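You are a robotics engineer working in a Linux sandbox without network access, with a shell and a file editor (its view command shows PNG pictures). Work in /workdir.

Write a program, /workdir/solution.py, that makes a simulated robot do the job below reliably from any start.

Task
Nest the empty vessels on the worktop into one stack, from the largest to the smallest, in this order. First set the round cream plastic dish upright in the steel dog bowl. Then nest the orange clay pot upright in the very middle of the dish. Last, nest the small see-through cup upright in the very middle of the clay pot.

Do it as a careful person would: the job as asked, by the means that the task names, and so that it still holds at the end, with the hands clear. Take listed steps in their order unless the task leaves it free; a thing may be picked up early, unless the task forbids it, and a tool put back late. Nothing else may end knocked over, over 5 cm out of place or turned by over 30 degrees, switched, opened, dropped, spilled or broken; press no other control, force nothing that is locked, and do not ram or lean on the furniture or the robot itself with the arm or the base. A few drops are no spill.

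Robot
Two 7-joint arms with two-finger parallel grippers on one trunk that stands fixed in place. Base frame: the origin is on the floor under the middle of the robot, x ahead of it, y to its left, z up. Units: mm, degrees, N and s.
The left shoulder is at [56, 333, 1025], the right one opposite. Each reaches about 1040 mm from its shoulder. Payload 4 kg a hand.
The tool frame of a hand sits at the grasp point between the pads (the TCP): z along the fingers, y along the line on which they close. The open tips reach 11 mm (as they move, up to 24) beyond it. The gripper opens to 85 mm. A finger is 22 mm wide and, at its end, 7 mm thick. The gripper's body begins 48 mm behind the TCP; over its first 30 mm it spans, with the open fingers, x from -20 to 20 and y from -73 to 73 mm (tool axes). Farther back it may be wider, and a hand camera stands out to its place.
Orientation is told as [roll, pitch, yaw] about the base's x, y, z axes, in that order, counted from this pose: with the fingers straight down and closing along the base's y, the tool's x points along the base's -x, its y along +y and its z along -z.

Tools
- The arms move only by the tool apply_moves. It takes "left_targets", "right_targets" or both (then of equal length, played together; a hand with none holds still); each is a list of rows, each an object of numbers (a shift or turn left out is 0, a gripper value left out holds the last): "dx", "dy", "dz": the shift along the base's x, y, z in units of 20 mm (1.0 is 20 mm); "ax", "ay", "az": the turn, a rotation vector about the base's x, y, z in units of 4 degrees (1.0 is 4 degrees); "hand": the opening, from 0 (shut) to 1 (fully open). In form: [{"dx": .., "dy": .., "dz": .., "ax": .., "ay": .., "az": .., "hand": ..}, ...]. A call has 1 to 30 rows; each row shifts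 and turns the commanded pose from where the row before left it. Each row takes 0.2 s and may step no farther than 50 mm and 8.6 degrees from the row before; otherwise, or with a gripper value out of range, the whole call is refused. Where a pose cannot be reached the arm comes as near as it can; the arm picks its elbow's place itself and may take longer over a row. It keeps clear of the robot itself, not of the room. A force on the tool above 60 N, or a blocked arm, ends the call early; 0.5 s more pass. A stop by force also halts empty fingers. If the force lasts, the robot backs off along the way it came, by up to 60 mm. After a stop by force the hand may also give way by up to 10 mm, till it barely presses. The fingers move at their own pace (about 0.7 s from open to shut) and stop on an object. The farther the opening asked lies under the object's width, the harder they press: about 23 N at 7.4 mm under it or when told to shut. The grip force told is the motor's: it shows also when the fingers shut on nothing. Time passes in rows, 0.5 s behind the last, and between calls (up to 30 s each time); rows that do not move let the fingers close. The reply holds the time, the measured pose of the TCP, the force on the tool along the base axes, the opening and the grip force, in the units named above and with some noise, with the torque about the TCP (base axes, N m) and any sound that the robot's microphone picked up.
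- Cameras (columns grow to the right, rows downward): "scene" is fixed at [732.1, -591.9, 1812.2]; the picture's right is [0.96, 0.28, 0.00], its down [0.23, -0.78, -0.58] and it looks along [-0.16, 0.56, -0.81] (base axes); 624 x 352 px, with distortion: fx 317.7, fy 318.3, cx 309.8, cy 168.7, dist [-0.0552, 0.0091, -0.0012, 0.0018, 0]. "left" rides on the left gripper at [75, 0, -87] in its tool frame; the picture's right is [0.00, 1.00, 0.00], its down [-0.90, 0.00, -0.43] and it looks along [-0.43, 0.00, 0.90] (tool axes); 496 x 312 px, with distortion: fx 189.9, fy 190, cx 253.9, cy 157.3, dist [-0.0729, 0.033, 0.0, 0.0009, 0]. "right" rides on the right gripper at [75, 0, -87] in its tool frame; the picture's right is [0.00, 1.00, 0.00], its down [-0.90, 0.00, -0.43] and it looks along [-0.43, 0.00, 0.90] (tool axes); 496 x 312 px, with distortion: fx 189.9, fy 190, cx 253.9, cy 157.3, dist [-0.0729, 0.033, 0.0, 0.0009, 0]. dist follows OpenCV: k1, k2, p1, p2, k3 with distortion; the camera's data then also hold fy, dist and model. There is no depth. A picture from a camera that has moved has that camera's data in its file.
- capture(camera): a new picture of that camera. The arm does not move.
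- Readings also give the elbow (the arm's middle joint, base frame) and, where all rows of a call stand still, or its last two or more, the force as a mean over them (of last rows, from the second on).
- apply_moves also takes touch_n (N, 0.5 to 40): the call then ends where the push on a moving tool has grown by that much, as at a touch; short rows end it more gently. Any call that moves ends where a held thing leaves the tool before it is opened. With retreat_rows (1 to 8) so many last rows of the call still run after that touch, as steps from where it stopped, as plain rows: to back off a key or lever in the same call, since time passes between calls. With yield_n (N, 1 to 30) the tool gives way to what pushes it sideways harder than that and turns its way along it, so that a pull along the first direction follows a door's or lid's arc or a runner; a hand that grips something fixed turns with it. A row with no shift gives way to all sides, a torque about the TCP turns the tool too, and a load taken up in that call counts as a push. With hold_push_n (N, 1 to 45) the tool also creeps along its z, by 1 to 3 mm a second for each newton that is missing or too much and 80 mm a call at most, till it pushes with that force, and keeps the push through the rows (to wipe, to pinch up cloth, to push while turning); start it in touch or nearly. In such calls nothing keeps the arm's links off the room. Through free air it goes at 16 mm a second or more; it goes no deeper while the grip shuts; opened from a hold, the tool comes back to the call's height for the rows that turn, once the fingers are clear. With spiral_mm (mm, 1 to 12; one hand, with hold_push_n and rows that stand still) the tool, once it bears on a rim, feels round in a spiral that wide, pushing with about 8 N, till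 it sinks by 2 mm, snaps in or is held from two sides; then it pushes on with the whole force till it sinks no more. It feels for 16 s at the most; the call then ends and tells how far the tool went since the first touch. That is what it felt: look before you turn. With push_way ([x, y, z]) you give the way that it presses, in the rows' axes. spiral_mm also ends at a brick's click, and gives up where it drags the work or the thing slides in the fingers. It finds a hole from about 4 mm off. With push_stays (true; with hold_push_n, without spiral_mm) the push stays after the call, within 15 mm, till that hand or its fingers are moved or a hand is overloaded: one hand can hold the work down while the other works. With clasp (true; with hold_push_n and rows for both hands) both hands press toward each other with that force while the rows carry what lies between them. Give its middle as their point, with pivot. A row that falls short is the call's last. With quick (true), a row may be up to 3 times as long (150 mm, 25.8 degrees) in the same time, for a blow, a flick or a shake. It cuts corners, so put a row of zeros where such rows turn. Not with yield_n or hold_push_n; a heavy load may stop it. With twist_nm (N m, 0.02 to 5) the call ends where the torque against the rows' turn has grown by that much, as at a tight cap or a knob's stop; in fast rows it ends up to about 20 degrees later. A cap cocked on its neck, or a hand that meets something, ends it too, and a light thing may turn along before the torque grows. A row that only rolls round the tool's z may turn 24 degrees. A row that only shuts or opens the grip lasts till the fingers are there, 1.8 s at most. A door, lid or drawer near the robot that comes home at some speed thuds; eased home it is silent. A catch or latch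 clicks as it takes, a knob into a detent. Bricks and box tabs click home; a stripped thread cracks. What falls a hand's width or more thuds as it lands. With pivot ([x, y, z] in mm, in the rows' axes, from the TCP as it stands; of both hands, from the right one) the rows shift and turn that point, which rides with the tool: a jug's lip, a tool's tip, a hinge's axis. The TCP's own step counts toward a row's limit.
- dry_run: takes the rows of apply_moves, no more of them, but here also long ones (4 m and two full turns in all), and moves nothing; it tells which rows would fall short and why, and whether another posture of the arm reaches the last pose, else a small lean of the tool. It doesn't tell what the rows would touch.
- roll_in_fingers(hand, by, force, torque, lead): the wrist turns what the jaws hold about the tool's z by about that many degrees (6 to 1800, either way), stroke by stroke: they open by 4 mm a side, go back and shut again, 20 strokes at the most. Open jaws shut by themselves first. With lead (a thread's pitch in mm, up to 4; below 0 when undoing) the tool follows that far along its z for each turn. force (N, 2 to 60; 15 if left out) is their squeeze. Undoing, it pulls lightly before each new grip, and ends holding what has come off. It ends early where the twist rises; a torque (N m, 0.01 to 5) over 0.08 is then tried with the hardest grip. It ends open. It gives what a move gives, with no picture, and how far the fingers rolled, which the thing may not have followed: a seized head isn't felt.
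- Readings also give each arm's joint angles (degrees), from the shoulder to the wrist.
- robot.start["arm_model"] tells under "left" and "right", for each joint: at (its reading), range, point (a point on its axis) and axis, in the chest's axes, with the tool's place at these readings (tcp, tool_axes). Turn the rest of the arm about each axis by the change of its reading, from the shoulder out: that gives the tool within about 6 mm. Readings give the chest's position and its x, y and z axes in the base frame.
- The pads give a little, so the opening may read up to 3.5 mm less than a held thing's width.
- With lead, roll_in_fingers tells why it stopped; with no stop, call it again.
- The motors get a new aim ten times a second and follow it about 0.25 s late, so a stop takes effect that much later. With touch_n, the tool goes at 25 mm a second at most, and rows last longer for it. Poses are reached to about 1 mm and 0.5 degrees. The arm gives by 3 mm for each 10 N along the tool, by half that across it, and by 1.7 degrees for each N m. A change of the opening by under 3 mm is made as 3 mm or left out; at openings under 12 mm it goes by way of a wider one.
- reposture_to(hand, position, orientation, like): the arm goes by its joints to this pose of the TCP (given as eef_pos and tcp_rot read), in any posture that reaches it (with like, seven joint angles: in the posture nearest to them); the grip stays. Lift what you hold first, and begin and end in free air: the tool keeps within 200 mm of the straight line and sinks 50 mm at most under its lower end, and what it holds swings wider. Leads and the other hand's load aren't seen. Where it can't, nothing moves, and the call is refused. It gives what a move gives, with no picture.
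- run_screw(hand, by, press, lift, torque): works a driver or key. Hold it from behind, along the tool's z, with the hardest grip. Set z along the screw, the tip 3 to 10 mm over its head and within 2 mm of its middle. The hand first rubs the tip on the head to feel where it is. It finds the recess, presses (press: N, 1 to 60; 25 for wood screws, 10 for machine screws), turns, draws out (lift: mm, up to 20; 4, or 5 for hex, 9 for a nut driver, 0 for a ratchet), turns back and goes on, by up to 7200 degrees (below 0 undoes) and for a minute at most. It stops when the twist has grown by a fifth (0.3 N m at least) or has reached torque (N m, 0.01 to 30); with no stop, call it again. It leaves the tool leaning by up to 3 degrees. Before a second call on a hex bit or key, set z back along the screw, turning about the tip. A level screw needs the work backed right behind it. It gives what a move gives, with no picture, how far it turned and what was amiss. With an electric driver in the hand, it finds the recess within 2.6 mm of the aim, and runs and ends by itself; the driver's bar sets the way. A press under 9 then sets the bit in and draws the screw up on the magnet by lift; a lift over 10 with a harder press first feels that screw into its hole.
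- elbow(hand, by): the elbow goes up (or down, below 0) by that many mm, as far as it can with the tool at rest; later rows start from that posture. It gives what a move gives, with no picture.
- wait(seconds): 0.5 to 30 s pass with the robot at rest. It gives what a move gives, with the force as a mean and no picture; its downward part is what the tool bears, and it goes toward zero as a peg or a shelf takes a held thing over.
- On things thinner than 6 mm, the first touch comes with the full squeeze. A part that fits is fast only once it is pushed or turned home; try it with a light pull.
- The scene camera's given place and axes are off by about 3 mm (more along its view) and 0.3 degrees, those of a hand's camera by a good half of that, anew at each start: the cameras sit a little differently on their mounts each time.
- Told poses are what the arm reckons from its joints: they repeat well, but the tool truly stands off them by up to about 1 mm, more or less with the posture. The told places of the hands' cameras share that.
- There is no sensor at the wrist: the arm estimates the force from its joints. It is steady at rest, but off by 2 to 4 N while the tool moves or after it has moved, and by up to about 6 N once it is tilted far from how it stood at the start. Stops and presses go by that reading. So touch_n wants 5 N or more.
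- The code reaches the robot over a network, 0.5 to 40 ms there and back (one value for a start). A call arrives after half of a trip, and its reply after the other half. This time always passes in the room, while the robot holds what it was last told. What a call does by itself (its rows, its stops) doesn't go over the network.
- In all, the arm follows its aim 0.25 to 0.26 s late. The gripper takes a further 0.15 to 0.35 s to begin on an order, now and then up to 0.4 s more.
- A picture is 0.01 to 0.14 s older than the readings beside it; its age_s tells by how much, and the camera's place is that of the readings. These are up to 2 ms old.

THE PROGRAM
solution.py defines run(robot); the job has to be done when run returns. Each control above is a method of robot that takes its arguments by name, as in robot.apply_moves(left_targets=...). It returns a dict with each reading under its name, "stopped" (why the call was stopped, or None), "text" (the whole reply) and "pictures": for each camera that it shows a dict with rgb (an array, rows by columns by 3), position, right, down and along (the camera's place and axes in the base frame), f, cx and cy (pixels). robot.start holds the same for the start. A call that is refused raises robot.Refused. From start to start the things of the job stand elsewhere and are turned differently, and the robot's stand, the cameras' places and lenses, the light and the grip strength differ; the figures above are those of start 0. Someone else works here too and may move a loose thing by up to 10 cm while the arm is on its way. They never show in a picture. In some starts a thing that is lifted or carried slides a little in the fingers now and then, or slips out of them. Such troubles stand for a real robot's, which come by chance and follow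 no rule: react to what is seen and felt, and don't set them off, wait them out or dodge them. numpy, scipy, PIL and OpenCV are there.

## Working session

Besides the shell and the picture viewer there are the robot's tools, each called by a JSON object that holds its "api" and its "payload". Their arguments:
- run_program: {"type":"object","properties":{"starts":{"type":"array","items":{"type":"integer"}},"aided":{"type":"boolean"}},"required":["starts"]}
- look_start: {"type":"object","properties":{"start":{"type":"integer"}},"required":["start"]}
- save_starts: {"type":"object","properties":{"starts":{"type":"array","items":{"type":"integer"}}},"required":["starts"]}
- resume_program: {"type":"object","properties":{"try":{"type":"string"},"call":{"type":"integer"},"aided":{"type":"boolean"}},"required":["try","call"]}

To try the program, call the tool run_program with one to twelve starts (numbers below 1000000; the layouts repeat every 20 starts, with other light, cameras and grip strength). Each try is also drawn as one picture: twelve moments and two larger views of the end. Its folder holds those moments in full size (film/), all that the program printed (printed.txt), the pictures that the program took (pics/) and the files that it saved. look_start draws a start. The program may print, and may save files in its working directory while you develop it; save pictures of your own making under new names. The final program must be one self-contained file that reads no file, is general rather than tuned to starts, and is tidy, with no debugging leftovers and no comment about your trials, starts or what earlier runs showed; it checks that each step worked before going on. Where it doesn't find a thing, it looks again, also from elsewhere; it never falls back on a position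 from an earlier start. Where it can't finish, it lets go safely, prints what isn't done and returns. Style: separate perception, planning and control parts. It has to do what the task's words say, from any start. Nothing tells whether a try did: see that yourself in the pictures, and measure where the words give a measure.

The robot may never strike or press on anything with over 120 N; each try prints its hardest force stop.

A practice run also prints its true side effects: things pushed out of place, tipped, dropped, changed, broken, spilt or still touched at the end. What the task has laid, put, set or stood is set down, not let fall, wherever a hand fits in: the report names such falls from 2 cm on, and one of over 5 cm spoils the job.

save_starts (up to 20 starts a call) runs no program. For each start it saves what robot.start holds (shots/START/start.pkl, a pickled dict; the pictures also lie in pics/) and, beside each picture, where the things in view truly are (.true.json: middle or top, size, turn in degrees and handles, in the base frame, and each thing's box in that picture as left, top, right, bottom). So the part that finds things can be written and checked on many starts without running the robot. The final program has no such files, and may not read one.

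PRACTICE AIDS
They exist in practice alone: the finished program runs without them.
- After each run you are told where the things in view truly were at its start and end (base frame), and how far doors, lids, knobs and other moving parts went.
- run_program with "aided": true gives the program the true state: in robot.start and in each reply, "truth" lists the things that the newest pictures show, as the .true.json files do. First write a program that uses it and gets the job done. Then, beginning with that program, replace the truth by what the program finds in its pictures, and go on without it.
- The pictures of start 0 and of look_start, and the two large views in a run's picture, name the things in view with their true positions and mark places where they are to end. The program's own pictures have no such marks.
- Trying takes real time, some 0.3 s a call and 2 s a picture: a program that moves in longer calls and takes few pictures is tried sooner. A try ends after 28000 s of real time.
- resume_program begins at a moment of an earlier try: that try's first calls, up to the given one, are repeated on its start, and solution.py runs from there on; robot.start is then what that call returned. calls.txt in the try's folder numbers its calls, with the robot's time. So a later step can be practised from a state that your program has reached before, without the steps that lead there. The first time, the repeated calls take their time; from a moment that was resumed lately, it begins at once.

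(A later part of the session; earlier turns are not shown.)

```bash
cd /workdir/dev; cat parts/00_head* parts/10_geom* parts/15_room*
```

```text
"""Nest the dish, the clay pot and the see-through cup in the dog bowl.

Parts: known shapes, geometry, perception, planning, control and the job itself.
Units are mm and degrees; places are in the robot's base frame.
"""
from contextlib import suppress
from dataclasses import dataclass, field, replace
from itertools import chain, islice, product

import cv2
import numpy as np
from scipy.spatial import cKDTree
from scipy.spatial.transform import Rotation

# ----------------------------------------------------------------------------------------------
# Known shapes
# ----------------------------------------------------------------------------------------------

WORKTOP_Z = 910.0
UP = np.array([0.0, 0.0, 1.0])


@dataclass(frozen=True)
class Vessel:
    """A round vessel with a straight, flaring wall. Its colours are the ranges of its brightness,
    redness and blueness, as logarithms relative to the worktop's. `lip` is the width of its rim,
    where that shows."""
    name: str
    foot_radius: float
    radius: float
    height: float
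    colours: tuple
    lip: float = 0.0

    @property
    def flare(self):
        return (self.radius - self.foot_radius) / self.height

    def radius_at(self, height):
        return self.foot_radius + self.flare * np.clip(height, 0, self.height)

    def middle(self, pose):
        return pose.at + pose.axis * self.height / 2


BOWL = Vessel("dog bowl", 70.0, 99.0, 55.0, ((-1.4, 0.0), (-0.09, 0.05), (-0.13, 0.14)), lip=7.0)
DISH = Vessel("dish", 47.5, 66.0, 49.0, ((-0.7, 0.4), (-0.08, 0.02), (-0.12, 0.07)), lip=3.0)
POT = Vessel("clay pot", 29.0, 45.0, 81.0, ((-1.8, -0.1), (0.28, 0.65), (-0.38, -0.12)), lip=4.0)
CUP = Vessel("cup", 23.5, 33.0, 58.0, ((-0.6, 0.3), (-0.17, -0.06), (0.10, 0.22)))
FLOOR_THICKNESS, WALL_THICKNESS = 4.0, 6.0
TIPPED = 10.0  # a vessel tilted by more than this is not standing
STACK = (BOWL, DISH, POT, CUP)

# The cluttered corner of the room, measured from the point of the worktop under the arch of the
# iron's cord. Where that point lies for the robot is found in the pictures.
CORD = (
    ((-97, -6, 10), (-102, -31, 10), (-135, -37, 5), (-168, -23, 6), (-189, 5, 8), (-183, 55, 8),
     (-156, 95, 8), (-118, 88, 14), (-93, 52, 42), (-73, 30, 62), (-51, -2, 88), (-28, -25, 110),
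     (-17, -31, 132), (-5, -12, 155), (-2, 24, 151), (-17, 57, 132), (-54, 68, 79), (-69, 90, 58)),
    ((-26, 48, 87), (-8, 39, 114), (2, 32, 146), (9, 60, 182), (2, 96, 170)),
    ((35, 30, 120), (48, -10, 150), (58, -33, 154), (56, -62, 147), (43, -62, 132), (31, -12, 138)),
)
CORD_RADIUS = 5.0
CLUTTER = (((-121, 26), 32, 32), ((123, 37), 46, 280), ((67, 135), 70, 300))  # middle, radius, height
FRONT_EDGE_X, BACK_WALL_X, SINK_Y, SIDE_WALL_Y = -397.0, 180.0, -643.0, 255.0

# The arm and the hand.
SHOULDER = {"left": np.array([60.0, 330.0, 1025.0]), "right": np.array([60.0, -330.0, 1025.0])}
UPPER_ARM, FOREARM, WRIST_TO_TCP = 420.8, 314.4, 309.5
FINGERS_DOWN = np.diag([-1.0, 1.0, -1.0])
FULL_OPENING = 85.0
CAMERA_IN_TOOL = np.array([75.0, 0.0, -87.0])


def tip_reach(opening):
    """How far the finger tips stand beyond the TCP; they swing on links 57 mm long."""
    return np.sqrt(57.15 ** 2 - (opening / 2 - 5) ** 2) - 32.85


def finger_hulls(opening):
    """The corners, in the tool frame, of convex bodies that cover the finger tips and their links."""
    y, tip = opening / 2, tip_reach(opening)
    finger = list(product((-12, 12), (y - 2, y + 10), (tip + 2, tip - 40)))
    outline = ((y - 2, tip - 39), (y + 25, tip - 39), (y / 2 + 58, -66), (0, -66))
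    links = [(x, *corner) for x in (-15, 15) for corner in outline]
    return [np.array(body) * [1, side, 1] for body in (finger, links) for side in (1, -1)]


def finger_tip_edges(opening):
    """The starts and ends, in the tool frame, of pieces along the tips' outlines as their camera sees them."""
    outline = np.array([(11, 6.5, -14), (11, 6.5, -5), (8, 6.5, 0), (8, 0, 0), (-8, 0, 0), (-11, 0, -5),
                        (-11, 0, -15), (-11, 0, -25)]) + (0, opening / 2, tip_reach(opening))
    both = np.array([outline, outline[::-1] * (1, -1, 1)])
    return both[:, :-1].reshape(-1, 3), both[:, 1:].reshape(-1, 3)


def hand_balls(opening):
    """The hand and wrist as balls (x, y, z, radius) in the tool frame."""
    y, tip = opening / 2, tip_reach(opening)
    finger = [(x, y + 3, tip - z, 6) for x in (-6, 6) for z in (5, 14)]
    finger += [(x, y + 7, tip - 27, 10) for x in (-4, 4)]
    finger += [(0, y + 14, tip - 44, 16), (0, y / 2 + 34, -42, 16), (0, y / 6 + 48, -64, 16)]
    finger += [(x, y / 2 + 12, -50, 14) for x in (-8, 8)]
    balls = finger + [(x, -y, z, r) for x, y, z, r in finger]
    balls += [(0, y, -85, 34) for y in (-14, 14)]
    balls += [(0, 0, -z, 46) for z in (125, 170, 215, 260, 310)]
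    balls += [(78, y, -94, 21) for y in (-8, 8)] + [(52, 0, -114, 18)]
    balls += [(-42, y, z, 17) for y, z in product((-12, 12), (-92, -116))]
    balls += [(64, y, -150, 26) for y in (-24, 24)]
    return np.array(balls, float)


# ----------------------------------------------------------------------------------------------
# Geometry
# ----------------------------------------------------------------------------------------------

def unit(vector):
    vector = np.asarray(vector, float)
    return vector / np.maximum(np.linalg.norm(vector, axis=-1, keepdims=True), 1e-9)


def heading(azimuth):
    """The level unit vector at this azimuth."""
    angle = np.radians(azimuth)
    return np.stack([np.cos(angle), np.sin(angle), np.zeros_like(angle)], axis=-1)


def azimuth_of(vector):
    return np.degrees(np.arctan2(vector[1], vector[0]))


def rotation(vector):
    """The matrix of a rotation vector in degrees."""
    return Rotation.from_rotvec(vector, degrees=True).as_matrix()


def turn_between(first, second):
    """The rotation vector that takes one orientation to the other."""
    return Rotation.from_matrix(second @ first.T).as_rotvec(degrees=True)


def apart(first, second):
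    """The distance between two places, seen from above."""
    return float(np.linalg.norm(np.asarray(first)[:2] - np.asarray(second)[:2]))


def on_worktop(place):
    return np.array([place[0], place[1], WORKTOP_Z])


@dataclass(frozen=True)
class Pose:
    """A frame: a tool's, or a vessel's with its origin under the foot and z along its axis."""
    at: np.ndarray
    axes: np.ndarray

    @staticmethod
    def upright(at):
        return Pose(np.asarray(at, float), np.eye(3))

    @property
    def axis(self):
        return self.axes[:, 2]

    @property
    def tilt(self):
        return float(np.degrees(np.arccos(np.clip(self.axis[2], -1, 1))))

    def __matmul__(self, other):
        return Pose(self.at + self.axes @ other.at, self.axes @ other.axes)

    def inverse(self):
        return Pose(-self.axes.T @ self.at, self.axes.T)

    def points(self, local):
        return self.at + local @ self.axes.T

    def shifted(self, by):
        return Pose(self.at + by, self.axes)

    def backed(self, distance):
        """The same pose, drawn back along its own z."""
        return self.shifted(-distance * self.axis)

    def turned(self, vector):
        return Pose(self.at, rotation(vector) @ self.axes)

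    def levelled(self):
        """The same pose after the least turn that sets its z upright."""
        return self.turned(unit(np.cross(self.axis, UP)) * self.tilt)


def leaning(azimuth, lean, roll=180.0):
    """Tool axes whose fingers point down and by `lean` toward `azimuth`. With a roll of 180 the
    camera rides on the side that they point to."""
    return Rotation.from_euler("ZYZ", [azimuth, -lean, roll], degrees=True).as_matrix() @ FINGERS_DOWN


def between(poses, step, turn):
    """The way through these poses, cut into steps of at most `step` mm and `turn` degrees."""
    way = [poses[0]]
    for start, end in zip(poses, poses[1:]):
        shift, vector = end.at - start.at, turn_between(start.axes, end.axes)
        count = int(max(1, np.ceil(np.linalg.norm(shift) / step), np.ceil(np.linalg.norm(vector) / turn)))
        parts = np.arange(1, count + 1) / count
        way += [Pose(start.at + part * shift, axes @ start.axes)
                for part, axes in zip(parts, rotation(parts[:, None] * vector))]
    return way


def circle(radius, height, count):
    return heading(np.arange(count) * 360 / count) * radius + UP * height


def cord_pieces(length):
    """The starts and ends of short pieces of the cord, measured from the corner."""
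    strands = [between([Pose.upright(point) for point in strand], length, 1) for strand in CORD]
    return np.array([(start.at, end.at) for strand in strands for start, end in zip(strand, strand[1:])])


CORD_TREE = cKDTree(cord_pieces(6.0).reshape(-1, 3))


def arrays(poses):
    return np.array([pose.at for pose in poses]), np.array([pose.axes for pose in poses])


def alike(axes, places):
    """The same axes for each of these places."""
    return np.broadcast_to(axes, places.shape + (3,))


def places_around(middle, radius, step):
    """A level grid of places within a radius."""
    line = np.arange(-(radius // step), radius // step + 1) * step
    offsets = np.array(list(product(line, line, [0.0])))
    return middle + offsets[np.linalg.norm(offsets, axis=1) <= radius]


def vessel_balls(vessel):
    """A vessel's outside as balls (x, y, z, radius) in its own frame."""
    count = int(vessel.radius / 2.5)
    points = np.vstack([circle(vessel.radius_at(height) - 4, height, count)
                        for height in np.linspace(4, vessel.height - 4, 4)])
    return np.column_stack([points, np.full(len(points), 4.0)])


def distance_to_vessel(vessel, local):
    """The distance from points in a vessel's frame to its wall or floor."""
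    half = WALL_THICKNESS / 2
    heel = np.array([vessel.foot_radius - half, half])
    wall = np.array([vessel.radius - half, vessel.height - half]) - heel
    flat = np.stack([np.hypot(local[..., 0], local[..., 1]), local[..., 2]], -1) - heel
    to_wall = np.linalg.norm(flat - np.clip(flat @ wall / (wall @ wall), 0, 1)[..., None] * wall, axis=-1)
    return np.minimum(to_wall, np.hypot(np.maximum(flat[..., 0], 0), flat[..., 1])) - half


@dataclass
class Room:
    """Where the corner's clutter and the vessels are believed to be, and what has gone wrong there."""
    corner: np.ndarray
    vessels: dict = field(default_factory=dict)
    fallen: set = field(default_factory=set)     # vessels that left the hand before they were set down
    failed: list = field(default_factory=list)   # tool axes of looks and grasps that led to nothing
    allowance: float = 0.0                       # added to all gaps when no roomy plan is found

    def with_vessel_at(self, vessel, place):
        """A copy of the room in which one vessel stands elsewhere."""
        return replace(self, vessels={**self.vessels, vessel: Pose.upright(place)})

    def dislike(self, axes):
        """A cost for tool axes (an array) that are like those of failed attempts."""
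        return sum(0.5 * np.exp(-((axes - failed) ** 2).sum(axis=(-1, -2))) for failed in self.failed)

    def besides(self, vessel):
        return {other: pose for other, pose in self.vessels.items() if other is not vessel}

    def floor_of(self, vessel):
        return self.vessels[vessel].at + FLOOR_THICKNESS * UP

    def is_in_bowl(self, vessel):
        return apart(vessel.middle(self.vessels[vessel]), self.vessels[BOWL].at) < BOWL.radius

    def stack_top(self, without):
        """The height of the highest rim of the bowl and of what is in it, but for one vessel."""
        return max(pose.at[2] + vessel.height for vessel, pose in self.besides(without).items()
                   if self.is_in_bowl(vessel))

    def clutter_gap(self, points):
        """How far points are from the walls and from the things in the corner."""
        local = points - self.corner
        x, y, z = np.moveaxis(local, -1, 0)
        cord = np.minimum(CORD_TREE.query(local, distance_upper_bound=90)[0], 90) - CORD_RADIUS
        things = [np.maximum(np.hypot(x - mx, y - my) - radius, z - height) for (mx, my), radius, height in CLUTTER]
        return np.min([BACK_WALL_X - x, SIDE_WALL_Y - y, cord, *things], axis=0)

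    def has_room_for(self, vessel, places):
        """Whether the clutter and the bowl leave room for a vessel at these places of the worktop."""
        clear = self.clutter_gap(places + 20 * UP) > 0.85 * vessel.radius
        if vessel is BOWL:
            return clear
        return clear & (np.linalg.norm(places - self.vessels[BOWL].at, axis=-1) > BOWL.foot_radius + vessel.foot_radius)

    def gap(self, at, axes, balls, without, worktop=True):
        """For each pose (arrays), the least gap between balls that ride with it and all but one vessel."""
        points = at[..., None, :] + balls[:, :3] @ np.swapaxes(axes, -1, -2)
        gaps = [self.clutter_gap(points)] + ([points[..., 2] - WORKTOP_Z + 6] if worktop else [])
        gaps += [distance_to_vessel(vessel, (points - pose.at) @ pose.axes)
                 for vessel, pose in self.besides(without).items()]
        return (np.min(gaps, axis=0) - balls[:, 3]).min(axis=-1) + self.allowance

    def vessel_gap(self, vessel, at, axes):
        return self.gap(at, axes, vessel_balls(vessel), vessel, worktop=False)

    def lifting_gaps(self, vessel, places):
        """The gaps round a vessel that stands at these places, as it is lifted straight up."""
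        at = places[..., None, :] + np.arange(0, 81, 20)[:, None] * UP
        return self.vessel_gap(vessel, at, alike(np.eye(3), at))

    def inland(self, places):
        """How far places are from the worktop's front edge and from the sink."""
        local = places - self.corner
        return np.minimum(local[..., 0] - FRONT_EDGE_X, local[..., 1] - SINK_Y)

    def worktop(self, step):
        """A grid of places all over the worktop."""
        along, across = np.arange(FRONT_EDGE_X, BACK_WALL_X, step), np.arange(SINK_Y, SIDE_WALL_Y, step)
        return self.corner + np.array(list(product(along, across, [0.0])))

    def free_places(self, vessel):
        """Places with room to set a vessel down and take it again, the nearest to it first."""
        places = self.worktop(30)
        places = places[self.inland(places) > vessel.radius + 35]
        places = places[self.lifting_gaps(vessel, places).min(axis=-1) > 35]
        return sorted(places, key=lambda place: apart(place, self.vessels[vessel].at))
```

```bash
cd /workdir/dev; cat parts/20_perception*
```

```text
# ----------------------------------------------------------------------------------------------
# Perception
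# ----------------------------------------------------------------------------------------------

CHANNEL_WEIGHTS = np.array([1.0, 3.0, 3.0], np.float32)
COLOUR_LEEWAY = np.array([0.3, 0.04, 0.04], np.float32)
WHITENESS = np.array([1.0, -1.0, 2.0], np.float32)
RIM_PIECES = 28
FAINT_EDGE = 0.17                      # a step in colour that counts as half an edge
STILL_HELD = 0.2                       # the likeness that confirms a thing in the hand,
STILL_THERE = 0.3                      # that confirms it where it was believed to stand,
LIKELY = 0.42                          # that finds it anew,
SURE = 0.5                             # and that ends the search for it
AHEAD = np.array(list(product(range(450, 850, 12), range(-350, 300, 12), [WORKTOP_Z])))


class View:
    """A picture with its camera. Its colours are taken relative to the worktop ahead of the robot.
    `fingers` holds the corners of convex bodies that block the sight; `error` is how far the camera
    sits from its given place, in its own axes."""

    def __init__(self, picture, fingers=(), error=(0.0, 0.0, 0.0)):
        self.axes = np.column_stack([picture["right"], picture["down"], picture["along"]])
        self.eye = picture["position"] + self.axes @ error
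        self.focal = np.array([picture["f"], picture.get("fy", picture["f"])])
        self.centre = np.array([picture["cx"], picture["cy"]])
        self.distortion = picture.get("dist", np.zeros(5))
        rgb = cv2.GaussianBlur(np.asarray(picture["rgb"], np.float32), (0, 0), 0.6)
        red, green, blue = np.moveaxis(np.log(rgb + 10), -1, 0)
        clear = np.ones(red.shape, np.float32)
        for corners in fingers:
            cv2.fillConvexPoly(clear, cv2.convexHull(self.project(corners).round().astype(np.int32)), 0)
        self.layers = np.dstack([(red + green + blue) / 3, red - green, blue - green, clear])
        colours, seen = self.sample(self.project(AHEAD))
        self.layers[..., :3] -= np.median(colours[seen] if seen.sum() > 30 else self.layers[clear > 0, :3], axis=0)

    def project(self, points):
        x, y, depth = np.moveaxis((points - self.eye) @ self.axes, -1, 0)
        depth = np.maximum(depth, np.hypot(x, y) / 3)
        x, y = x / depth, y / depth
        k1, k2, p1, p2, k3 = self.distortion
        square = x * x + y * y
        radial = 1 + square * (k1 + square * (k2 + square * k3)) + 2 * (p2 * x + p1 * y)
        return np.stack([x * radial + p2 * square, y * radial + p1 * square], -1) * self.focal + self.centre

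    def sample(self, pixels):
        """The colours at these pixels, and whether they lie in the picture and clear of the hand."""
        flat = pixels.reshape(-1, 2).astype(np.float32)
        rows = np.pad(flat, ((0, -len(flat) % 1024), (0, 0))).reshape(-1, 1024, 2)
        values = cv2.remap(self.layers, rows, None, cv2.INTER_LINEAR).reshape(-1, 4)[:len(flat)]
        values = values.reshape(pixels.shape[:-1] + (4,))
        return values[..., :3], values[..., 3] > 0.99

    def pixels_per_mm(self, points):
        return self.focal[0] / np.linalg.norm(points - self.eye, axis=-1)


def outline(vessel, at, axes, eye):
    """For each pose (arrays), the starts and ends of short pieces along a vessel's rim, sides and
    foot, and which of them are edges as seen from the eye. They run round it in one sense. The
    pieces along the inner edge of its rim follow last."""
    x, y, z = np.moveaxis((eye - at)[:, None] @ axes, -1, 0)
    facing = np.arccos(np.clip((vessel.foot_radius + vessel.flare * z) / (np.hypot(x, y) + 1e-6), -1, 1))
    rim_span = np.where(z > vessel.height, 2 * np.pi, -2 * facing)
    foot_span = np.where(z > 0, 2 * facing, 2 * facing - 2 * np.pi)
    bearing, starts, ends = np.arctan2(y, x), [], []

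    def trace(angles, heights, inset=0.0):
        angles, heights = np.broadcast_arrays(bearing + angles, heights)
        radii = vessel.radius_at(heights) - inset
        local = np.stack([radii * np.cos(angles), radii * np.sin(angles), heights], -1)
        corners = at[:, None] + local @ np.swapaxes(axes, -1, -2)
        starts.append(corners[:, :-1])
        ends.append(corners[:, 1:])

    rim = facing + rim_span * np.linspace(0, 1, RIM_PIECES + 1)
    trace(rim, vessel.height)
    trace(-facing, np.linspace(vessel.height, 0, 4))
    trace(-facing + foot_span * np.linspace(0, 1, 11), 0.0)
    trace(facing, np.linspace(0, vessel.height, 4))
    shows = (np.arange(sum(part.shape[1] for part in starts)) < RIM_PIECES) | (facing > 0)
    if vessel.lip:
        trace(rim, vessel.height, vessel.lip)
    return np.hstack(starts), np.hstack(ends), shows


def hidden_by(vessel, pose, points, eye):
    """Whether a vessel's wall stands between these points and the eye."""
    start = (points - pose.at) @ pose.axes
    ray = (eye - pose.at) @ pose.axes - start
    radius, growth = vessel.foot_radius + vessel.flare * start[..., 2], vessel.flare * ray[..., 2]
    a = ray[..., 0] ** 2 + ray[..., 1] ** 2 - growth ** 2
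    b = start[..., 0] * ray[..., 0] + start[..., 1] * ray[..., 1] - radius * growth
    c = start[..., 0] ** 2 + start[..., 1] ** 2 - radius ** 2
    hidden = np.zeros(a.shape, bool)
    with np.errstate(invalid="ignore", divide="ignore"):
        for sign in (-1, 1):
            part = (sign * np.sqrt(b * b - a * c) - b) / a
            height = start[..., 2] + part * ray[..., 2]
            hidden |= (part > 0) & (part < 1) & (height > 0) & (height < vessel.height)
    return hidden


def across_pieces(view, starts, ends, offsets):
    """The mean colours beside line pieces, at these offsets (pixels) to their right; whether all of
    them are seen; and the pieces' lengths in the picture."""
    first, last = view.project(starts).astype(np.float32), view.project(ends).astype(np.float32)
    lengths = np.linalg.norm(last - first, axis=-1)
    right = (last - first)[..., ::-1] * np.float32([-1, 1]) / (lengths[..., None] + 1e-6)
    beside = first + offsets[..., None].astype(np.float32) * right
    parts = (0.125, 0.375, 0.625, 0.875)
    samples = [view.sample(beside + part * (last - first)) for part in parts]
    colours = sum(values for values, _ in samples) / len(parts)
    return colours, np.all([clear for _, clear in samples], axis=(0, 1)), lengths


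def mount_error(view, tool, opening):
    """How clearly the open finger tips show against what lies behind them, and how far they tell that
    the hand's camera sits from its given place, in its own axes."""
    starts, ends = map(tool.points, finger_tip_edges(opening))
    error = np.zeros(3)
    for step, count in ((1.5, 5), (0.5, 2), (0.2, 2)):
        errors = error + step * np.array(list(product(range(-count, count + 1), repeat=3)))
        shifts = (errors @ view.axes.T)[:, None]
        near = np.full((len(errors), len(starts)), max(step, 0.8))
        colours, _, lengths = across_pieces(view, starts - shifts, ends - shifts, np.array([-near, near]))
        scores = np.average(np.tanh((colours[1] - colours[0])[..., 0] / 0.8), axis=1, weights=lengths)
        error = errors[scores.argmax()]
    return float(scores.max()), error


def colour_fit(vessel, colours):
    low, high = np.array(vessel.colours, np.float32).T
    return np.exp(-0.5 * (((colours - np.clip(colours, low, high)) / COLOUR_LEEWAY) ** 2).sum(axis=-1))


def outline_match(view, vessel, at, axes, others, slack):
    """For each pose (arrays), how well the picture shows the vessel there: the share of its outline
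    that is an edge with the vessel's colour inside, and the share of the outline that is in sight.
    An edge counts if it lies within about `slack` mm."""
    starts, ends, shows = outline(vessel, at, axes, view.eye)
    near = np.maximum(slack * view.pixels_per_mm(starts), 0.9)
    colours, seen, lengths = across_pieces(view, starts, ends, np.array([-near - 1.6, -near, near, near + 1.6]))
    for other, pose in others.items():
        seen &= ~hidden_by(other, pose, (starts + ends) / 2, view.eye)
    inner, step, outer = np.linalg.norm(np.diff(colours, axis=0) * CHANNEL_WEIGHTS, axis=-1)
    edge = step ** 2 / (step ** 2 + (inner ** 2 + outer ** 2) / 2 + FAINT_EDGE ** 2)
    fitting, count = colour_fit(vessel, colours[:3]), shows.shape[1]
    found = seen * edge * fitting[:2].max(axis=0)
    if vessel.lip:
        inner_edge = (found * fitting[2])[:, count:]
        found[:, :RIM_PIECES] = 0.85 * (1 - (1 - found[:, :RIM_PIECES]) * (1 - inner_edge))
    weights = lengths[:, :count] * shows
    weights /= weights.sum(axis=1, keepdims=True) + 1e-6
    return (weights * found[:, :count]).sum(axis=1), (weights * seen[:, :count]).sum(axis=1)


def likeness(view, vessel, at, axes, others, slack):
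    """How much the picture looks like the vessel at each of these poses, from 0 to about 0.8."""
    scores = []
    for first in range(0, len(at), 2000):
        match, sight = outline_match(view, vessel, at[first:first + 2000], axes[first:first + 2000], others, slack)
        scores.append(match / np.maximum(sight, 0.3 + 0.25 * sight))
    return np.concatenate(scores)


def share_in_sight(view, vessel, pose, others):
    return float(outline_match(view, vessel, pose.at[None], pose.axes[None], others, 1.0)[1][0])


@dataclass(frozen=True)
class Fit:
    likeness: float
    pose: Pose = None


def best(fits):
    return max(fits, key=lambda fit: fit.likeness, default=Fit(0.0))


# The ways in which a pose may be varied: shifts and turns, one to a row.
SLIDING = np.eye(6)[[0, 1]]
ROLLING = np.eye(6)[[0, 1, 5]]
TUMBLING = np.eye(6)


def refine(view, vessel, pose, others, freedoms):
    """The pose nearby that fits the picture best. It turns about the rim's middle."""
    grid = np.array(list(product((0, -1, 1), repeat=len(freedoms)))) @ freedoms
    for step in (3.0, 1.5, 0.7, 0.3):
        for _ in range(5):
            axes = rotation(step * grid[:, 3:]) @ pose.axes
            at = pose.at + step * grid[:, :3] + vessel.height * (pose.axis - axes[..., 2])
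            scores = likeness(view, vessel, at, axes, others, step)
            k = scores.argmax()
            pose = Pose(at[k], axes[k])
            if k == 0:
                break
    return Fit(float(scores[k]), pose)


def search(view, vessel, at, axes, others, slack, freedoms=SLIDING):
    """The best fit that the most likely of these poses (arrays) lead to."""
    if len(at) == 0:
        return Fit(0.0)
    scores, rims, fits = likeness(view, vessel, at, axes, others, slack), at + vessel.height * axes[..., 2], []
    for _ in range(4):
        k = scores.argmax()
        fits.append(refine(view, vessel, Pose(at[k], axes[k]), others, freedoms))
        scores[np.linalg.norm(at - at[k], axis=1) + np.linalg.norm(rims - rims[k], axis=1) < 5 * slack] = 0
    return best(fits)


def search_around(view, vessel, pose, others, radius):
    """The best fit within a radius of a pose, at its height and tilt."""
    places = places_around(pose.at, radius, 4)
    freedoms = SLIDING if pose.tilt < TIPPED else ROLLING
    return search(view, vessel, places, alike(pose.axes, places), others, 2.5, freedoms)


def track(view, room, vessel):
    """The vessel's fit near where it was believed, or as far off as someone may have moved it."""
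    pose, others = room.vessels[vessel], room.besides(vessel)
    fit = search_around(view, vessel, pose, others, 4)
    near = search_around(view, vessel, pose, others, 24)
    if near.likeness > fit.likeness + 0.06:
        fit = near
    if fit.likeness > SURE or (vessel is not BOWL and room.is_in_bowl(vessel)):
        return fit
    far = search_around(view, vessel, pose, others, 130)
    moved = far.likeness > max(LIKELY, fit.likeness + 0.1) and room.has_room_for(vessel, far.pose.at)
    return far if moved else fit


def track_held(view, room, vessel):
    """The fit of a vessel that the hand holds and that may have slid down a little."""
    pose, others = room.vessels[vessel], room.besides(vessel)
    fits = [search_around(view, vessel, pose.shifted(-slide * UP), others, 12) for slide in (0, 6, 12)]
    return best(replace(fit, likeness=fit.likeness - 0.1 * k) for k, fit in enumerate(fits))


def open_places(room, vessel, step):
    places = room.worktop(step)
    return places[room.has_room_for(vessel, places)]


def find_standing(view, room, vessel):
    places = open_places(room, vessel, 7)
    return search(view, vessel, places, alike(np.eye(3), places), room.besides(vessel), 4.0)


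def find_tipped(view, room, vessel, middles, tilts, freedoms):
    """The best fit of a vessel with its middle at one of these points and with one of these tilts."""
    colours, seen = view.sample(view.project(middles))
    middles = middles[seen & (colour_fit(vessel, colours) > 0.3)]
    turns = Rotation.from_euler("ZY", list(product(range(0, 360, 15), tilts)), degrees=True).as_matrix()
    at = middles[:, None] - turns[..., 2] * vessel.height / 2
    axes = np.broadcast_to(turns, at.shape + (3,))
    return search(view, vessel, at.reshape(-1, 3), axes.reshape(-1, 3, 3), room.besides(vessel), 4.0, freedoms)


def find_lying(view, room, vessel):
    slope = np.arctan(vessel.flare)
    middles = open_places(room, vessel, 8) + UP * vessel.radius_at(vessel.height / 2) * np.cos(slope)
    return find_tipped(view, room, vessel, middles, [90 - np.degrees(slope)], ROLLING)


def find_askew_in_bowl(view, room, vessel):
    levels = [places_around(room.vessels[BOWL].at + height * UP, 80, 9) for height in range(35, 101, 13)]
    return find_tipped(view, room, vessel, np.vstack(levels), range(0, 106, 15), TUMBLING)


def find_on_worktop(view, room, vessel):
    standing = find_standing(view, room, vessel)
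    if standing.likeness > SURE or vessel.height < 1.5 * vessel.radius:
        return standing
    return best([standing, find_lying(view, room, vessel)])


def find_nested(view, room, vessel, below):
    """The best fit of a vessel that stands on the floor of another."""
    return search_around(view, vessel, Pose.upright(room.floor_of(below)), room.besides(vessel), 20)


def cord_likeness(view, corners, slack):
    """For each place of the corner, how much of the cord shows as a white line where it would run."""
    starts, ends = np.moveaxis(corners[:, None, None] + cord_pieces(24.0), 2, 0)
    scale = view.pixels_per_mm(starts)
    beside, core = (CORD_RADIUS + slack) * scale + 1, 0.4 * CORD_RADIUS * scale
    colours, seen, _ = across_pieces(view, starts, ends, np.array([-beside, -core, core, beside]))
    whiteness = colours @ WHITENESS
    ridge = np.tanh((whiteness[1:3].mean(axis=0) - whiteness[[0, 3]]) / 0.25)
    return ((ridge.min(axis=0) + ridge.mean(axis=0)) / 2 * seen).mean(axis=1)


def find_corner(view, middle, radius):
    """Where the corner lies, within a radius of a place; None if the cord does not show."""
    for reach, step in ((radius, 6), (9, 3), (3, 1)):
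        corners = places_around(middle, reach, step)
        scores = cord_likeness(view, corners, min(step, 4))
        middle = corners[scores.argmax()]
    return middle if scores.max() > LIKELY else None
```

```bash
cd /workdir/dev; cat parts/30_plan*
```

```text
# ----------------------------------------------------------------------------------------------
# Planning
# ----------------------------------------------------------------------------------------------

LEAST_GAP = 5.0          # no plan comes nearer than this to anything
EASY_GAP = 22.0          # plans that keep this much room count as equally safe
APPROACH = 45.0          # the last two stretches into a grasp, along the fingers, are this long
LIFT = 24.0              # vessels are carried this high over the worktop
HOVER = 20.0             # room between a carried vessel's foot and the rims below it
LOW = 20.0               # the last look before setting down is taken from this height
SLIDE = 16.0             # a vessel may have slid down this far in the fingers and still be held
OFF_MIDDLE = {DISH: 12.0, POT: 3.0, CUP: 3.5}  # how far a vessel may stand off the middle of the one below


def other_hand(hand):
    return "left" if hand == "right" else "right"


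def parking(hand):
    """Where a hand waits: off the worktop and out of the scene camera's way."""
    azimuth, distance, height = (8, 280, 1280) if hand == "left" else (-62, 340, 1170)
    return Pose(SHOULDER[hand] * [1, 1, 0] + distance * heading(azimuth) + height * UP, leaning(azimuth, 8))


def gate(hand, tool):
    """A pose in free air, high and toward the shoulder, from which a straight way leads to `tool`."""
    wrist = tool.backed(WRIST_TO_TCP).at - SHOULDER[hand]
    level = np.hypot(wrist[0], wrist[1])
    inward = -unit(wrist * [1, 1, 0]) * max(level - 430, 0)
    return tool.shifted(inward + UP * max(WORKTOP_Z + 230 - tool.at[2], 0))


def postures(hand, at, axes):
    """The elbow-up joint angles for tool poses (arrays), and a strain for each: 0 where the pose is
    comfortable, growing toward the joints' ends and the parked hand, infinite out of reach."""
    wrist_at = at - WRIST_TO_TCP * axes[..., 2]
    reach = wrist_at - SHOULDER[hand]
    span, level = np.linalg.norm(reach, axis=-1), np.hypot(reach[..., 0], reach[..., 1])
    swing = np.arctan2(reach[..., 1], reach[..., 0])
    bend = np.arccos(np.clip((span ** 2 - UPPER_ARM ** 2 - FOREARM ** 2) / (2 * UPPER_ARM * FOREARM), -1, 1))
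    pitch = np.arctan2(level, reach[..., 2]) - np.arctan2(FOREARM * np.sin(bend), UPPER_ARM + FOREARM * np.cos(bend))
    forearm = Rotation.from_euler("ZY", np.stack([swing, pitch + bend], -1).reshape(-1, 2)).as_matrix()
    wrist = np.swapaxes(forearm.reshape(axes.shape), -1, -2) @ axes * [-1, -1, 1]
    twist = np.arctan2(wrist[..., 1, 2], wrist[..., 0, 2])
    flex = np.arccos(np.clip(wrist[..., 2, 2], -1, 1))
    roll = np.arctan2(wrist[..., 2, 1], -wrist[..., 2, 0])
    side = 1 if hand == "left" else -1
    joints = np.degrees(np.stack([-side * swing, pitch, 0 * swing, bend, side * twist, flex, side * roll], -1))
    parked = parking(other_hand(hand)).at
    to_parked = np.minimum(*(np.linalg.norm((point - parked)[..., :2], axis=-1) for point in (at, wrist_at)))
    strain = np.maximum((300 - to_parked) / 110, 0)
    for joint, easy, end in ((1, 12, -12), (3, 42, 16), (3, 120, 138), (5, 30, 12), (5, 100, 112)):
        strain = np.maximum(strain, (joints[..., joint] - easy) / (end - easy))
    for joint, easy, end in ((4, 70, 140), (6, 115, 160)):
        strain = np.maximum(strain, (np.abs(joints[..., joint]) - easy) / (end - easy))
    return joints, np.where(strain < 1, strain, np.inf)


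def strain_along(hand, way):
    """The worst strain on a way of close poses; infinite if a joint would have to jump."""
    joints, strain = postures(hand, *arrays(way))
    return strain.max() if np.abs(np.diff(joints, axis=0)).max(initial=0) < 90 else np.inf


def crowding(gap):
    """A cost that is 0 with ample room, 1 at the least gap allowed and infinite below it."""
    return np.where(gap < LEAST_GAP, np.inf, np.maximum(EASY_GAP - gap, 0) / (EASY_GAP - LEAST_GAP))


def entry_ways(at, axes):
    """The straight ways into tool poses (arrays), with the steps along the first axis."""
    steps = np.array([at - back * axes[..., 2] for back in np.linspace(0, 2 * APPROACH, 7)])
    return steps, alike(axes, steps)


def entry_gap(room, vessel, at, axes, opening):
    return room.gap(*entry_ways(at, axes), hand_balls(opening), vessel).min(axis=0)


def plan_look(room, target, distance):
    """A hand and its pose from which the camera looks down on a point, as steeply as may be; None if
    neither gets there."""
    ray = rotation([0, -10, 0]) @ UP
    options = []
    for hand, azimuth, lean in product(SHOULDER, range(0, 360, 15), (0, 12, 24, 36)):
        axes = leaning(azimuth, lean + 10)
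        tool = Pose(target - axes @ (distance * ray + CAMERA_IN_TOOL), axes)
        cost = strain_along(hand, [gate(hand, tool), tool]) ** 2 + (lean / 12) ** 2 + room.dislike(axes)
        if np.isfinite(cost):
            options.append((cost + crowding(room.gap(tool.at, axes, hand_balls(FULL_OPENING), None) - 25), hand, tool))
    cost, hand, tool = min(options, key=lambda option: option[0], default=(np.inf, None, None))
    return (hand, tool) if np.isfinite(cost) else None


@dataclass(frozen=True)
class Grasp:
    """A way to hold a vessel: the tool in the vessel's frame, the openings to come with, to hold with
    and to let go with, the widths that a good hold reads, and how much it is disliked."""
    tool: Pose
    loose: float
    tight: float
    release: float
    widths: tuple
    cost: float


def rim_pinches(vessel, slope, depth, slants, loose):
    """One finger inside and one outside the wall, with the pads flat on it."""
    grasps = []
    for azimuth, slant, flip in product(range(0, 360, 12), slants, (1, -1)):
        out, along = heading(azimuth), heading(azimuth + 90)
        normal = rotation(slope * along) @ out
        down = np.cross(along, normal)
        fingers = rotation(slant * normal) @ down
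        tips = out * (vessel.radius - WALL_THICKNESS / 2) + UP * vessel.height + down * depth / 2
        tips += fingers * depth / 2 / np.cos(np.radians(slant))
        axes = np.column_stack([np.cross(flip * normal, fingers), flip * normal, fingers])
        tool = Pose(tips, axes).backed(tip_reach(WALL_THICKNESS))
        camera_below = max(0.0, -axes[2, 0])
        grasps.append(Grasp(tool, loose, 0.0, 14.0, (2.0, 14.0), (slant / 36) ** 2 + 3 * camera_below))
    return grasps


def inside_grips(vessel, leans):
    """Both finger tips spread against the inside of the wall, so that nothing stands out round it."""
    grasps, depth, width = [], 16.0, 29.0
    for azimuth, lean in product(range(0, 360, 12), leans):
        tool = Pose(UP * (vessel.height - depth), leaning(azimuth, lean)).backed(tip_reach(width))
        grasps.append(Grasp(tool, 13.0, width + 9, 13.0, (width - 4, width + 12), (lean / 20) ** 2))
    return grasps


def grasps_for(vessel, tipped, in_bowl, nesting):
    slants = range(-48, 49, 12) if tipped else range(-36, 37, 12)
    loose = 16.0 if in_bowl and not tipped else 26.0
    if vessel is not CUP:
        return rim_pinches(vessel, 20 if vessel is DISH else 0, 16, slants, loose)
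    spreads = inside_grips(CUP, range(0, 19 if in_bowl or nesting else 37, 6))
    return spreads + (rim_pinches(CUP, 8, 14, slants, loose) if tipped else [])


@dataclass(frozen=True)
class Transfer:
    """Taking a vessel with one hand, turning it by `turn` about the upright on its way and setting it
    down at `rest`, which may be on the floor of the vessel `below`."""
    vessel: Vessel
    hand: str
    grasp: Grasp
    turn: float
    rest: np.ndarray
    below: Vessel = None


def hover_over(room, vessel, place):
    """The point over a place of the vessel's foot from which it is free to go sideways."""
    if apart(place, room.vessels[BOWL].at) < BOWL.radius:
        return np.append(place[:2], max(room.stack_top(vessel) + HOVER, place[2] + LOW))
    return place + LIFT * UP


def carry_ways(vessel, start, goal):
    """Ways of a vessel from one pose to another, the lowest and straightest first. They keep the
    height of either end for as far from it as the bowl would be in the way."""
    ahead, vector = on_worktop(goal.at) - on_worktop(start.at), turn_between(start.axes, goal.axes)
    parts = np.linspace(0, 1, 2 + int(np.linalg.norm(ahead) / 16))[:, None]
    aside = np.sin(np.pi * parts) * np.cross(UP, unit(ahead))
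    for height, detour in product((0, 55, 90, 130), (0, 50, -50, 110, -110)):
        places = on_worktop(start.at) + parts * ahead + detour * aside + (LIFT + height) * UP
        for end in (start.at, goal.at):
            beyond = np.linalg.norm((places - end)[:, :2], axis=1) - BOWL.radius - vessel.radius - 10
            places[:, 2] = np.maximum(places[:, 2], end[2] - np.maximum(beyond, 0))
        way = [Pose(at, axes) for at, axes in zip(places, rotation(parts * vector) @ start.axes)]
        yield between([start] + way + [goal], 20, 7)


def plan_carry(room, transfer, hold, start, goal):
    """The tool's poses that carry a vessel clear of all else, or None. `hold` is the tool in the
    vessel's frame."""
    vessel, hand = transfer.vessel, hand_balls(transfer.grasp.widths[1])
    for way in carry_ways(vessel, start, goal):
        tools = [pose @ hold for pose in way]
        if room.inland(arrays(way)[0]).min() < min(*room.inland(np.array([start.at, goal.at])), 60) - 5:
            continue
        if np.isfinite(strain_along(transfer.hand, tools)):
            gaps = np.minimum(room.vessel_gap(vessel, *arrays(way)), room.gap(*arrays(tools), hand, vessel))
            if gaps.min() >= min(gaps[0], gaps[-1], SLIDE) - 3:
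                return tools
    return None


def carry_ends(room, transfer):
    """The poses of the vessel after it is lifted and before it is lowered."""
    pose = room.vessels[transfer.vessel]
    start = Pose(hover_over(room, transfer.vessel, pose.at), pose.axes)
    goal = Pose(hover_over(room, transfer.vessel, transfer.rest), pose.levelled().axes).turned(transfer.turn * UP)
    return start, goal


def can_lift(room, vessel):
    pose = room.vessels[vessel]
    gaps = room.vessel_gap(vessel, *arrays([pose.shifted(height * UP) for height in range(0, 81, 20)]))
    return gaps.min() >= min(gaps[0], LEAST_GAP) - 3


def plan_transfer(room, vessel, rest, below=None):
    """The best way to take a vessel and set it down upright at `rest`, or None."""
    pose = room.vessels[vessel]
    grasps = grasps_for(vessel, pose.tilt > TIPPED, room.is_in_bowl(vessel), below is not None)
    at, axes = arrays([pose @ grasp.tool for grasp in grasps])
    costs = np.array([grasp.cost for grasp in grasps]) + room.dislike(axes)
    costs += 2 * crowding(entry_gap(room, vessel, at, axes, max(grasp.loose for grasp in grasps)))
    turns = np.arange(-180, 180, 15) if apart(pose.at, rest) > 20 or pose.tilt > TIPPED else np.zeros(1)
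    spins = (rotation(turns[:, None] * UP) @ pose.levelled().axes @ pose.axes.T)[:, None]
    offsets, spun = (spins @ (at - pose.at)[..., None])[..., 0], spins @ axes
    stops = np.array([rest + offsets, hover_over(room, vessel, rest) + 12 * UP + offsets])
    options = []
    for hand in SHOULDER:
        take = postures(hand, *entry_ways(at, axes))[1].max(axis=0)
        put = postures(hand, stops, alike(spun, stops))[1].max(axis=0)
        total = costs + take ** 2 + 1.5 * put ** 2 + np.abs(turns)[:, None] / 200
        options += [(total[i, k], hand, k, i) for i, k in zip(*np.nonzero(np.isfinite(total)))]
    for _, hand, k, i in sorted(options)[:400:8]:
        transfer = Transfer(vessel, hand, grasps[k], float(turns[i]), rest, below)
        leaves = below or entry_gap(room, vessel, rest + offsets[i, k], spun[i, k], grasps[k].release) > LEAST_GAP
        if leaves and plan_carry(room, transfer, grasps[k].tool, *carry_ends(room, transfer)):
            return transfer
    return None


def plan_nesting(room, vessel, below):
    return plan_transfer(room, vessel, room.floor_of(below), below)


def plan_setting_aside(room, vessel, wanted=lambda place: True):
    """A transfer to the nearest free place that is `wanted`, or None."""
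    if can_lift(room, vessel):
        for place in islice(filter(wanted, room.free_places(vessel)[::2]), 12):
            transfer = plan_transfer(room, vessel, place)
            if transfer:
                return transfer
    return None


def hooks(vessel):
    """Tool poses, in the vessel's frame, whose shut fingers just touch the inside of its wall at +x."""
    found, balls, radii = [], hand_balls(0)[:20], np.arange(20.0, vessel.radius)
    for azimuth, lean, roll in product(range(120, 241, 20), (15, 25, 35, 45), range(0, 360, 30)):
        tool = Pose(UP * (vessel.height - 17), leaning(azimuth, lean, roll)).backed(tip_reach(0))
        points = tool.points(balls[:, :3]) + radii[:, None, None] * heading(0)
        gaps = (distance_to_vessel(vessel, points) - balls[:, 3]).min(axis=1)
        found.append(tool.shifted(radii[np.argmax(gaps < 0)] * heading(0)))
    return found


@dataclass(frozen=True)
class Drag:
    """Drawing a vessel over the worktop by `shift` with shut fingers in it. They go in and come out
    at `entry`, in the vessel's frame, which is short of its wall by the play."""
    vessel: Vessel
    hand: str
    entry: Pose
    shift: np.ndarray

    PLAY = 9.0


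def plan_drag(room, vessel):
    """The best way to draw a standing vessel out to where it can be lifted, or None."""
    pose, lengths, goals = room.vessels[vessel], np.arange(0.0, 171, 10), []
    for azimuth in range(0, 360, 6):
        places = pose.at + lengths[:, None] * heading(azimuth)
        gaps = room.lifting_gaps(vessel, places)
        passable = np.minimum.accumulate(gaps[:, 0]) >= min(gaps[0, 0], LEAST_GAP) - 2
        passable &= (room.inland(places) > vessel.radius + 20) & (lengths > 20)
        costs = np.where(passable, 3 * crowding(gaps.min(axis=1)) + lengths / 200, np.inf)
        if np.isfinite(costs.min()):
            goals.append((costs.min(), azimuth, lengths[costs.argmin()]))
    offsets, axes = arrays(hooks(vessel))
    drag, least = None, np.inf
    for cost, azimuth, length in sorted(goals)[:12]:
        spin, out = rotation(azimuth * UP), heading(azimuth)
        entries, spun = pose.at + offsets @ spin.T - Drag.PLAY * out, spin @ axes
        pull = [entries + along * out for along in np.linspace(0, length + Drag.PLAY, 6)]
        stops = np.vstack([entry_ways(entries, spun)[0], pull, entry_ways(entries + length * out, spun)[0]])
        tight = crowding(room.gap(stops, alike(spun, stops), hand_balls(0), vessel).min(axis=0))
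        awkward = 2 * (1 + spun[:, 2, 2]) + np.maximum(-spun[:, 2, 0], 0) + room.dislike(spun)
        for hand in SHOULDER:
            strain = postures(hand, stops, alike(spun, stops))[1].max(axis=0)
            total = cost + 3 * tight + awkward + strain ** 2
            k = total.argmin()
            if total[k] < least:
                drag, least = Drag(vessel, hand, pose.inverse() @ Pose(entries[k], spun[k]), length * out), total[k]
    return drag


def plan_own_move(room, vessel, below):
    """The nesting of a vessel, or else a move that brings it to where it can be nested from."""
    pose = room.vessels[vessel]
    standing = pose.tilt < TIPPED

    def handy(place):
        elsewhere = not standing or apart(place, pose.at) > 50
        return elsewhere and plan_nesting(room.with_vessel_at(vessel, place), vessel, below)

    step = standing and can_lift(room, vessel) and plan_nesting(room, vessel, below)
    step = step or plan_setting_aside(room, vessel, handy)
    return step or (standing and not room.is_in_bowl(vessel) and plan_drag(room, vessel))


def plan_clearing(room, vessel):
    """The setting aside of the nearest later vessel that may be in the way of this one."""
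    at = room.vessels[vessel].at
    for other in sorted(STACK[STACK.index(vessel) + 1:], key=lambda later: apart(room.vessels[later].at, at)):
        if apart(room.vessels[other].at, at) < 260:
            step = plan_setting_aside(room, other, lambda place: apart(place, at) > 300)
            if step:
                return step
    return None


def plan_step(room, stack, vessel):
    """The next step toward having a vessel in its place in the stack, or None. Tight plans come last."""
    for allowance in (0.0, 3.0, 6.0):
        eased = replace(room, allowance=allowance)
        if vessel in stack[:-1]:
            step = plan_setting_aside(eased, stack[-1])
        elif vessel in stack:
            step = plan_nesting(eased, vessel, stack[-2])
        else:
            step = plan_own_move(eased, vessel, stack[-1]) or plan_clearing(eased, vessel)
        if step:
            return step
    return None


def faults(room, stack, leeway):
    """The stacked vessels that stand off the middle or were not set down, and the next one to stack."""
    found = []
    for below, vessel in zip(stack, stack[1:]):
        allowed = OFF_MIDDLE[vessel] * (leeway if vessel is stack[-1] else leeway + 0.6)
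        if vessel in room.fallen or apart(room.vessels[vessel].at, room.vessels[below].at) > allowed:
            found.append(vessel)
    return found + list(STACK[len(stack):][:1])
```

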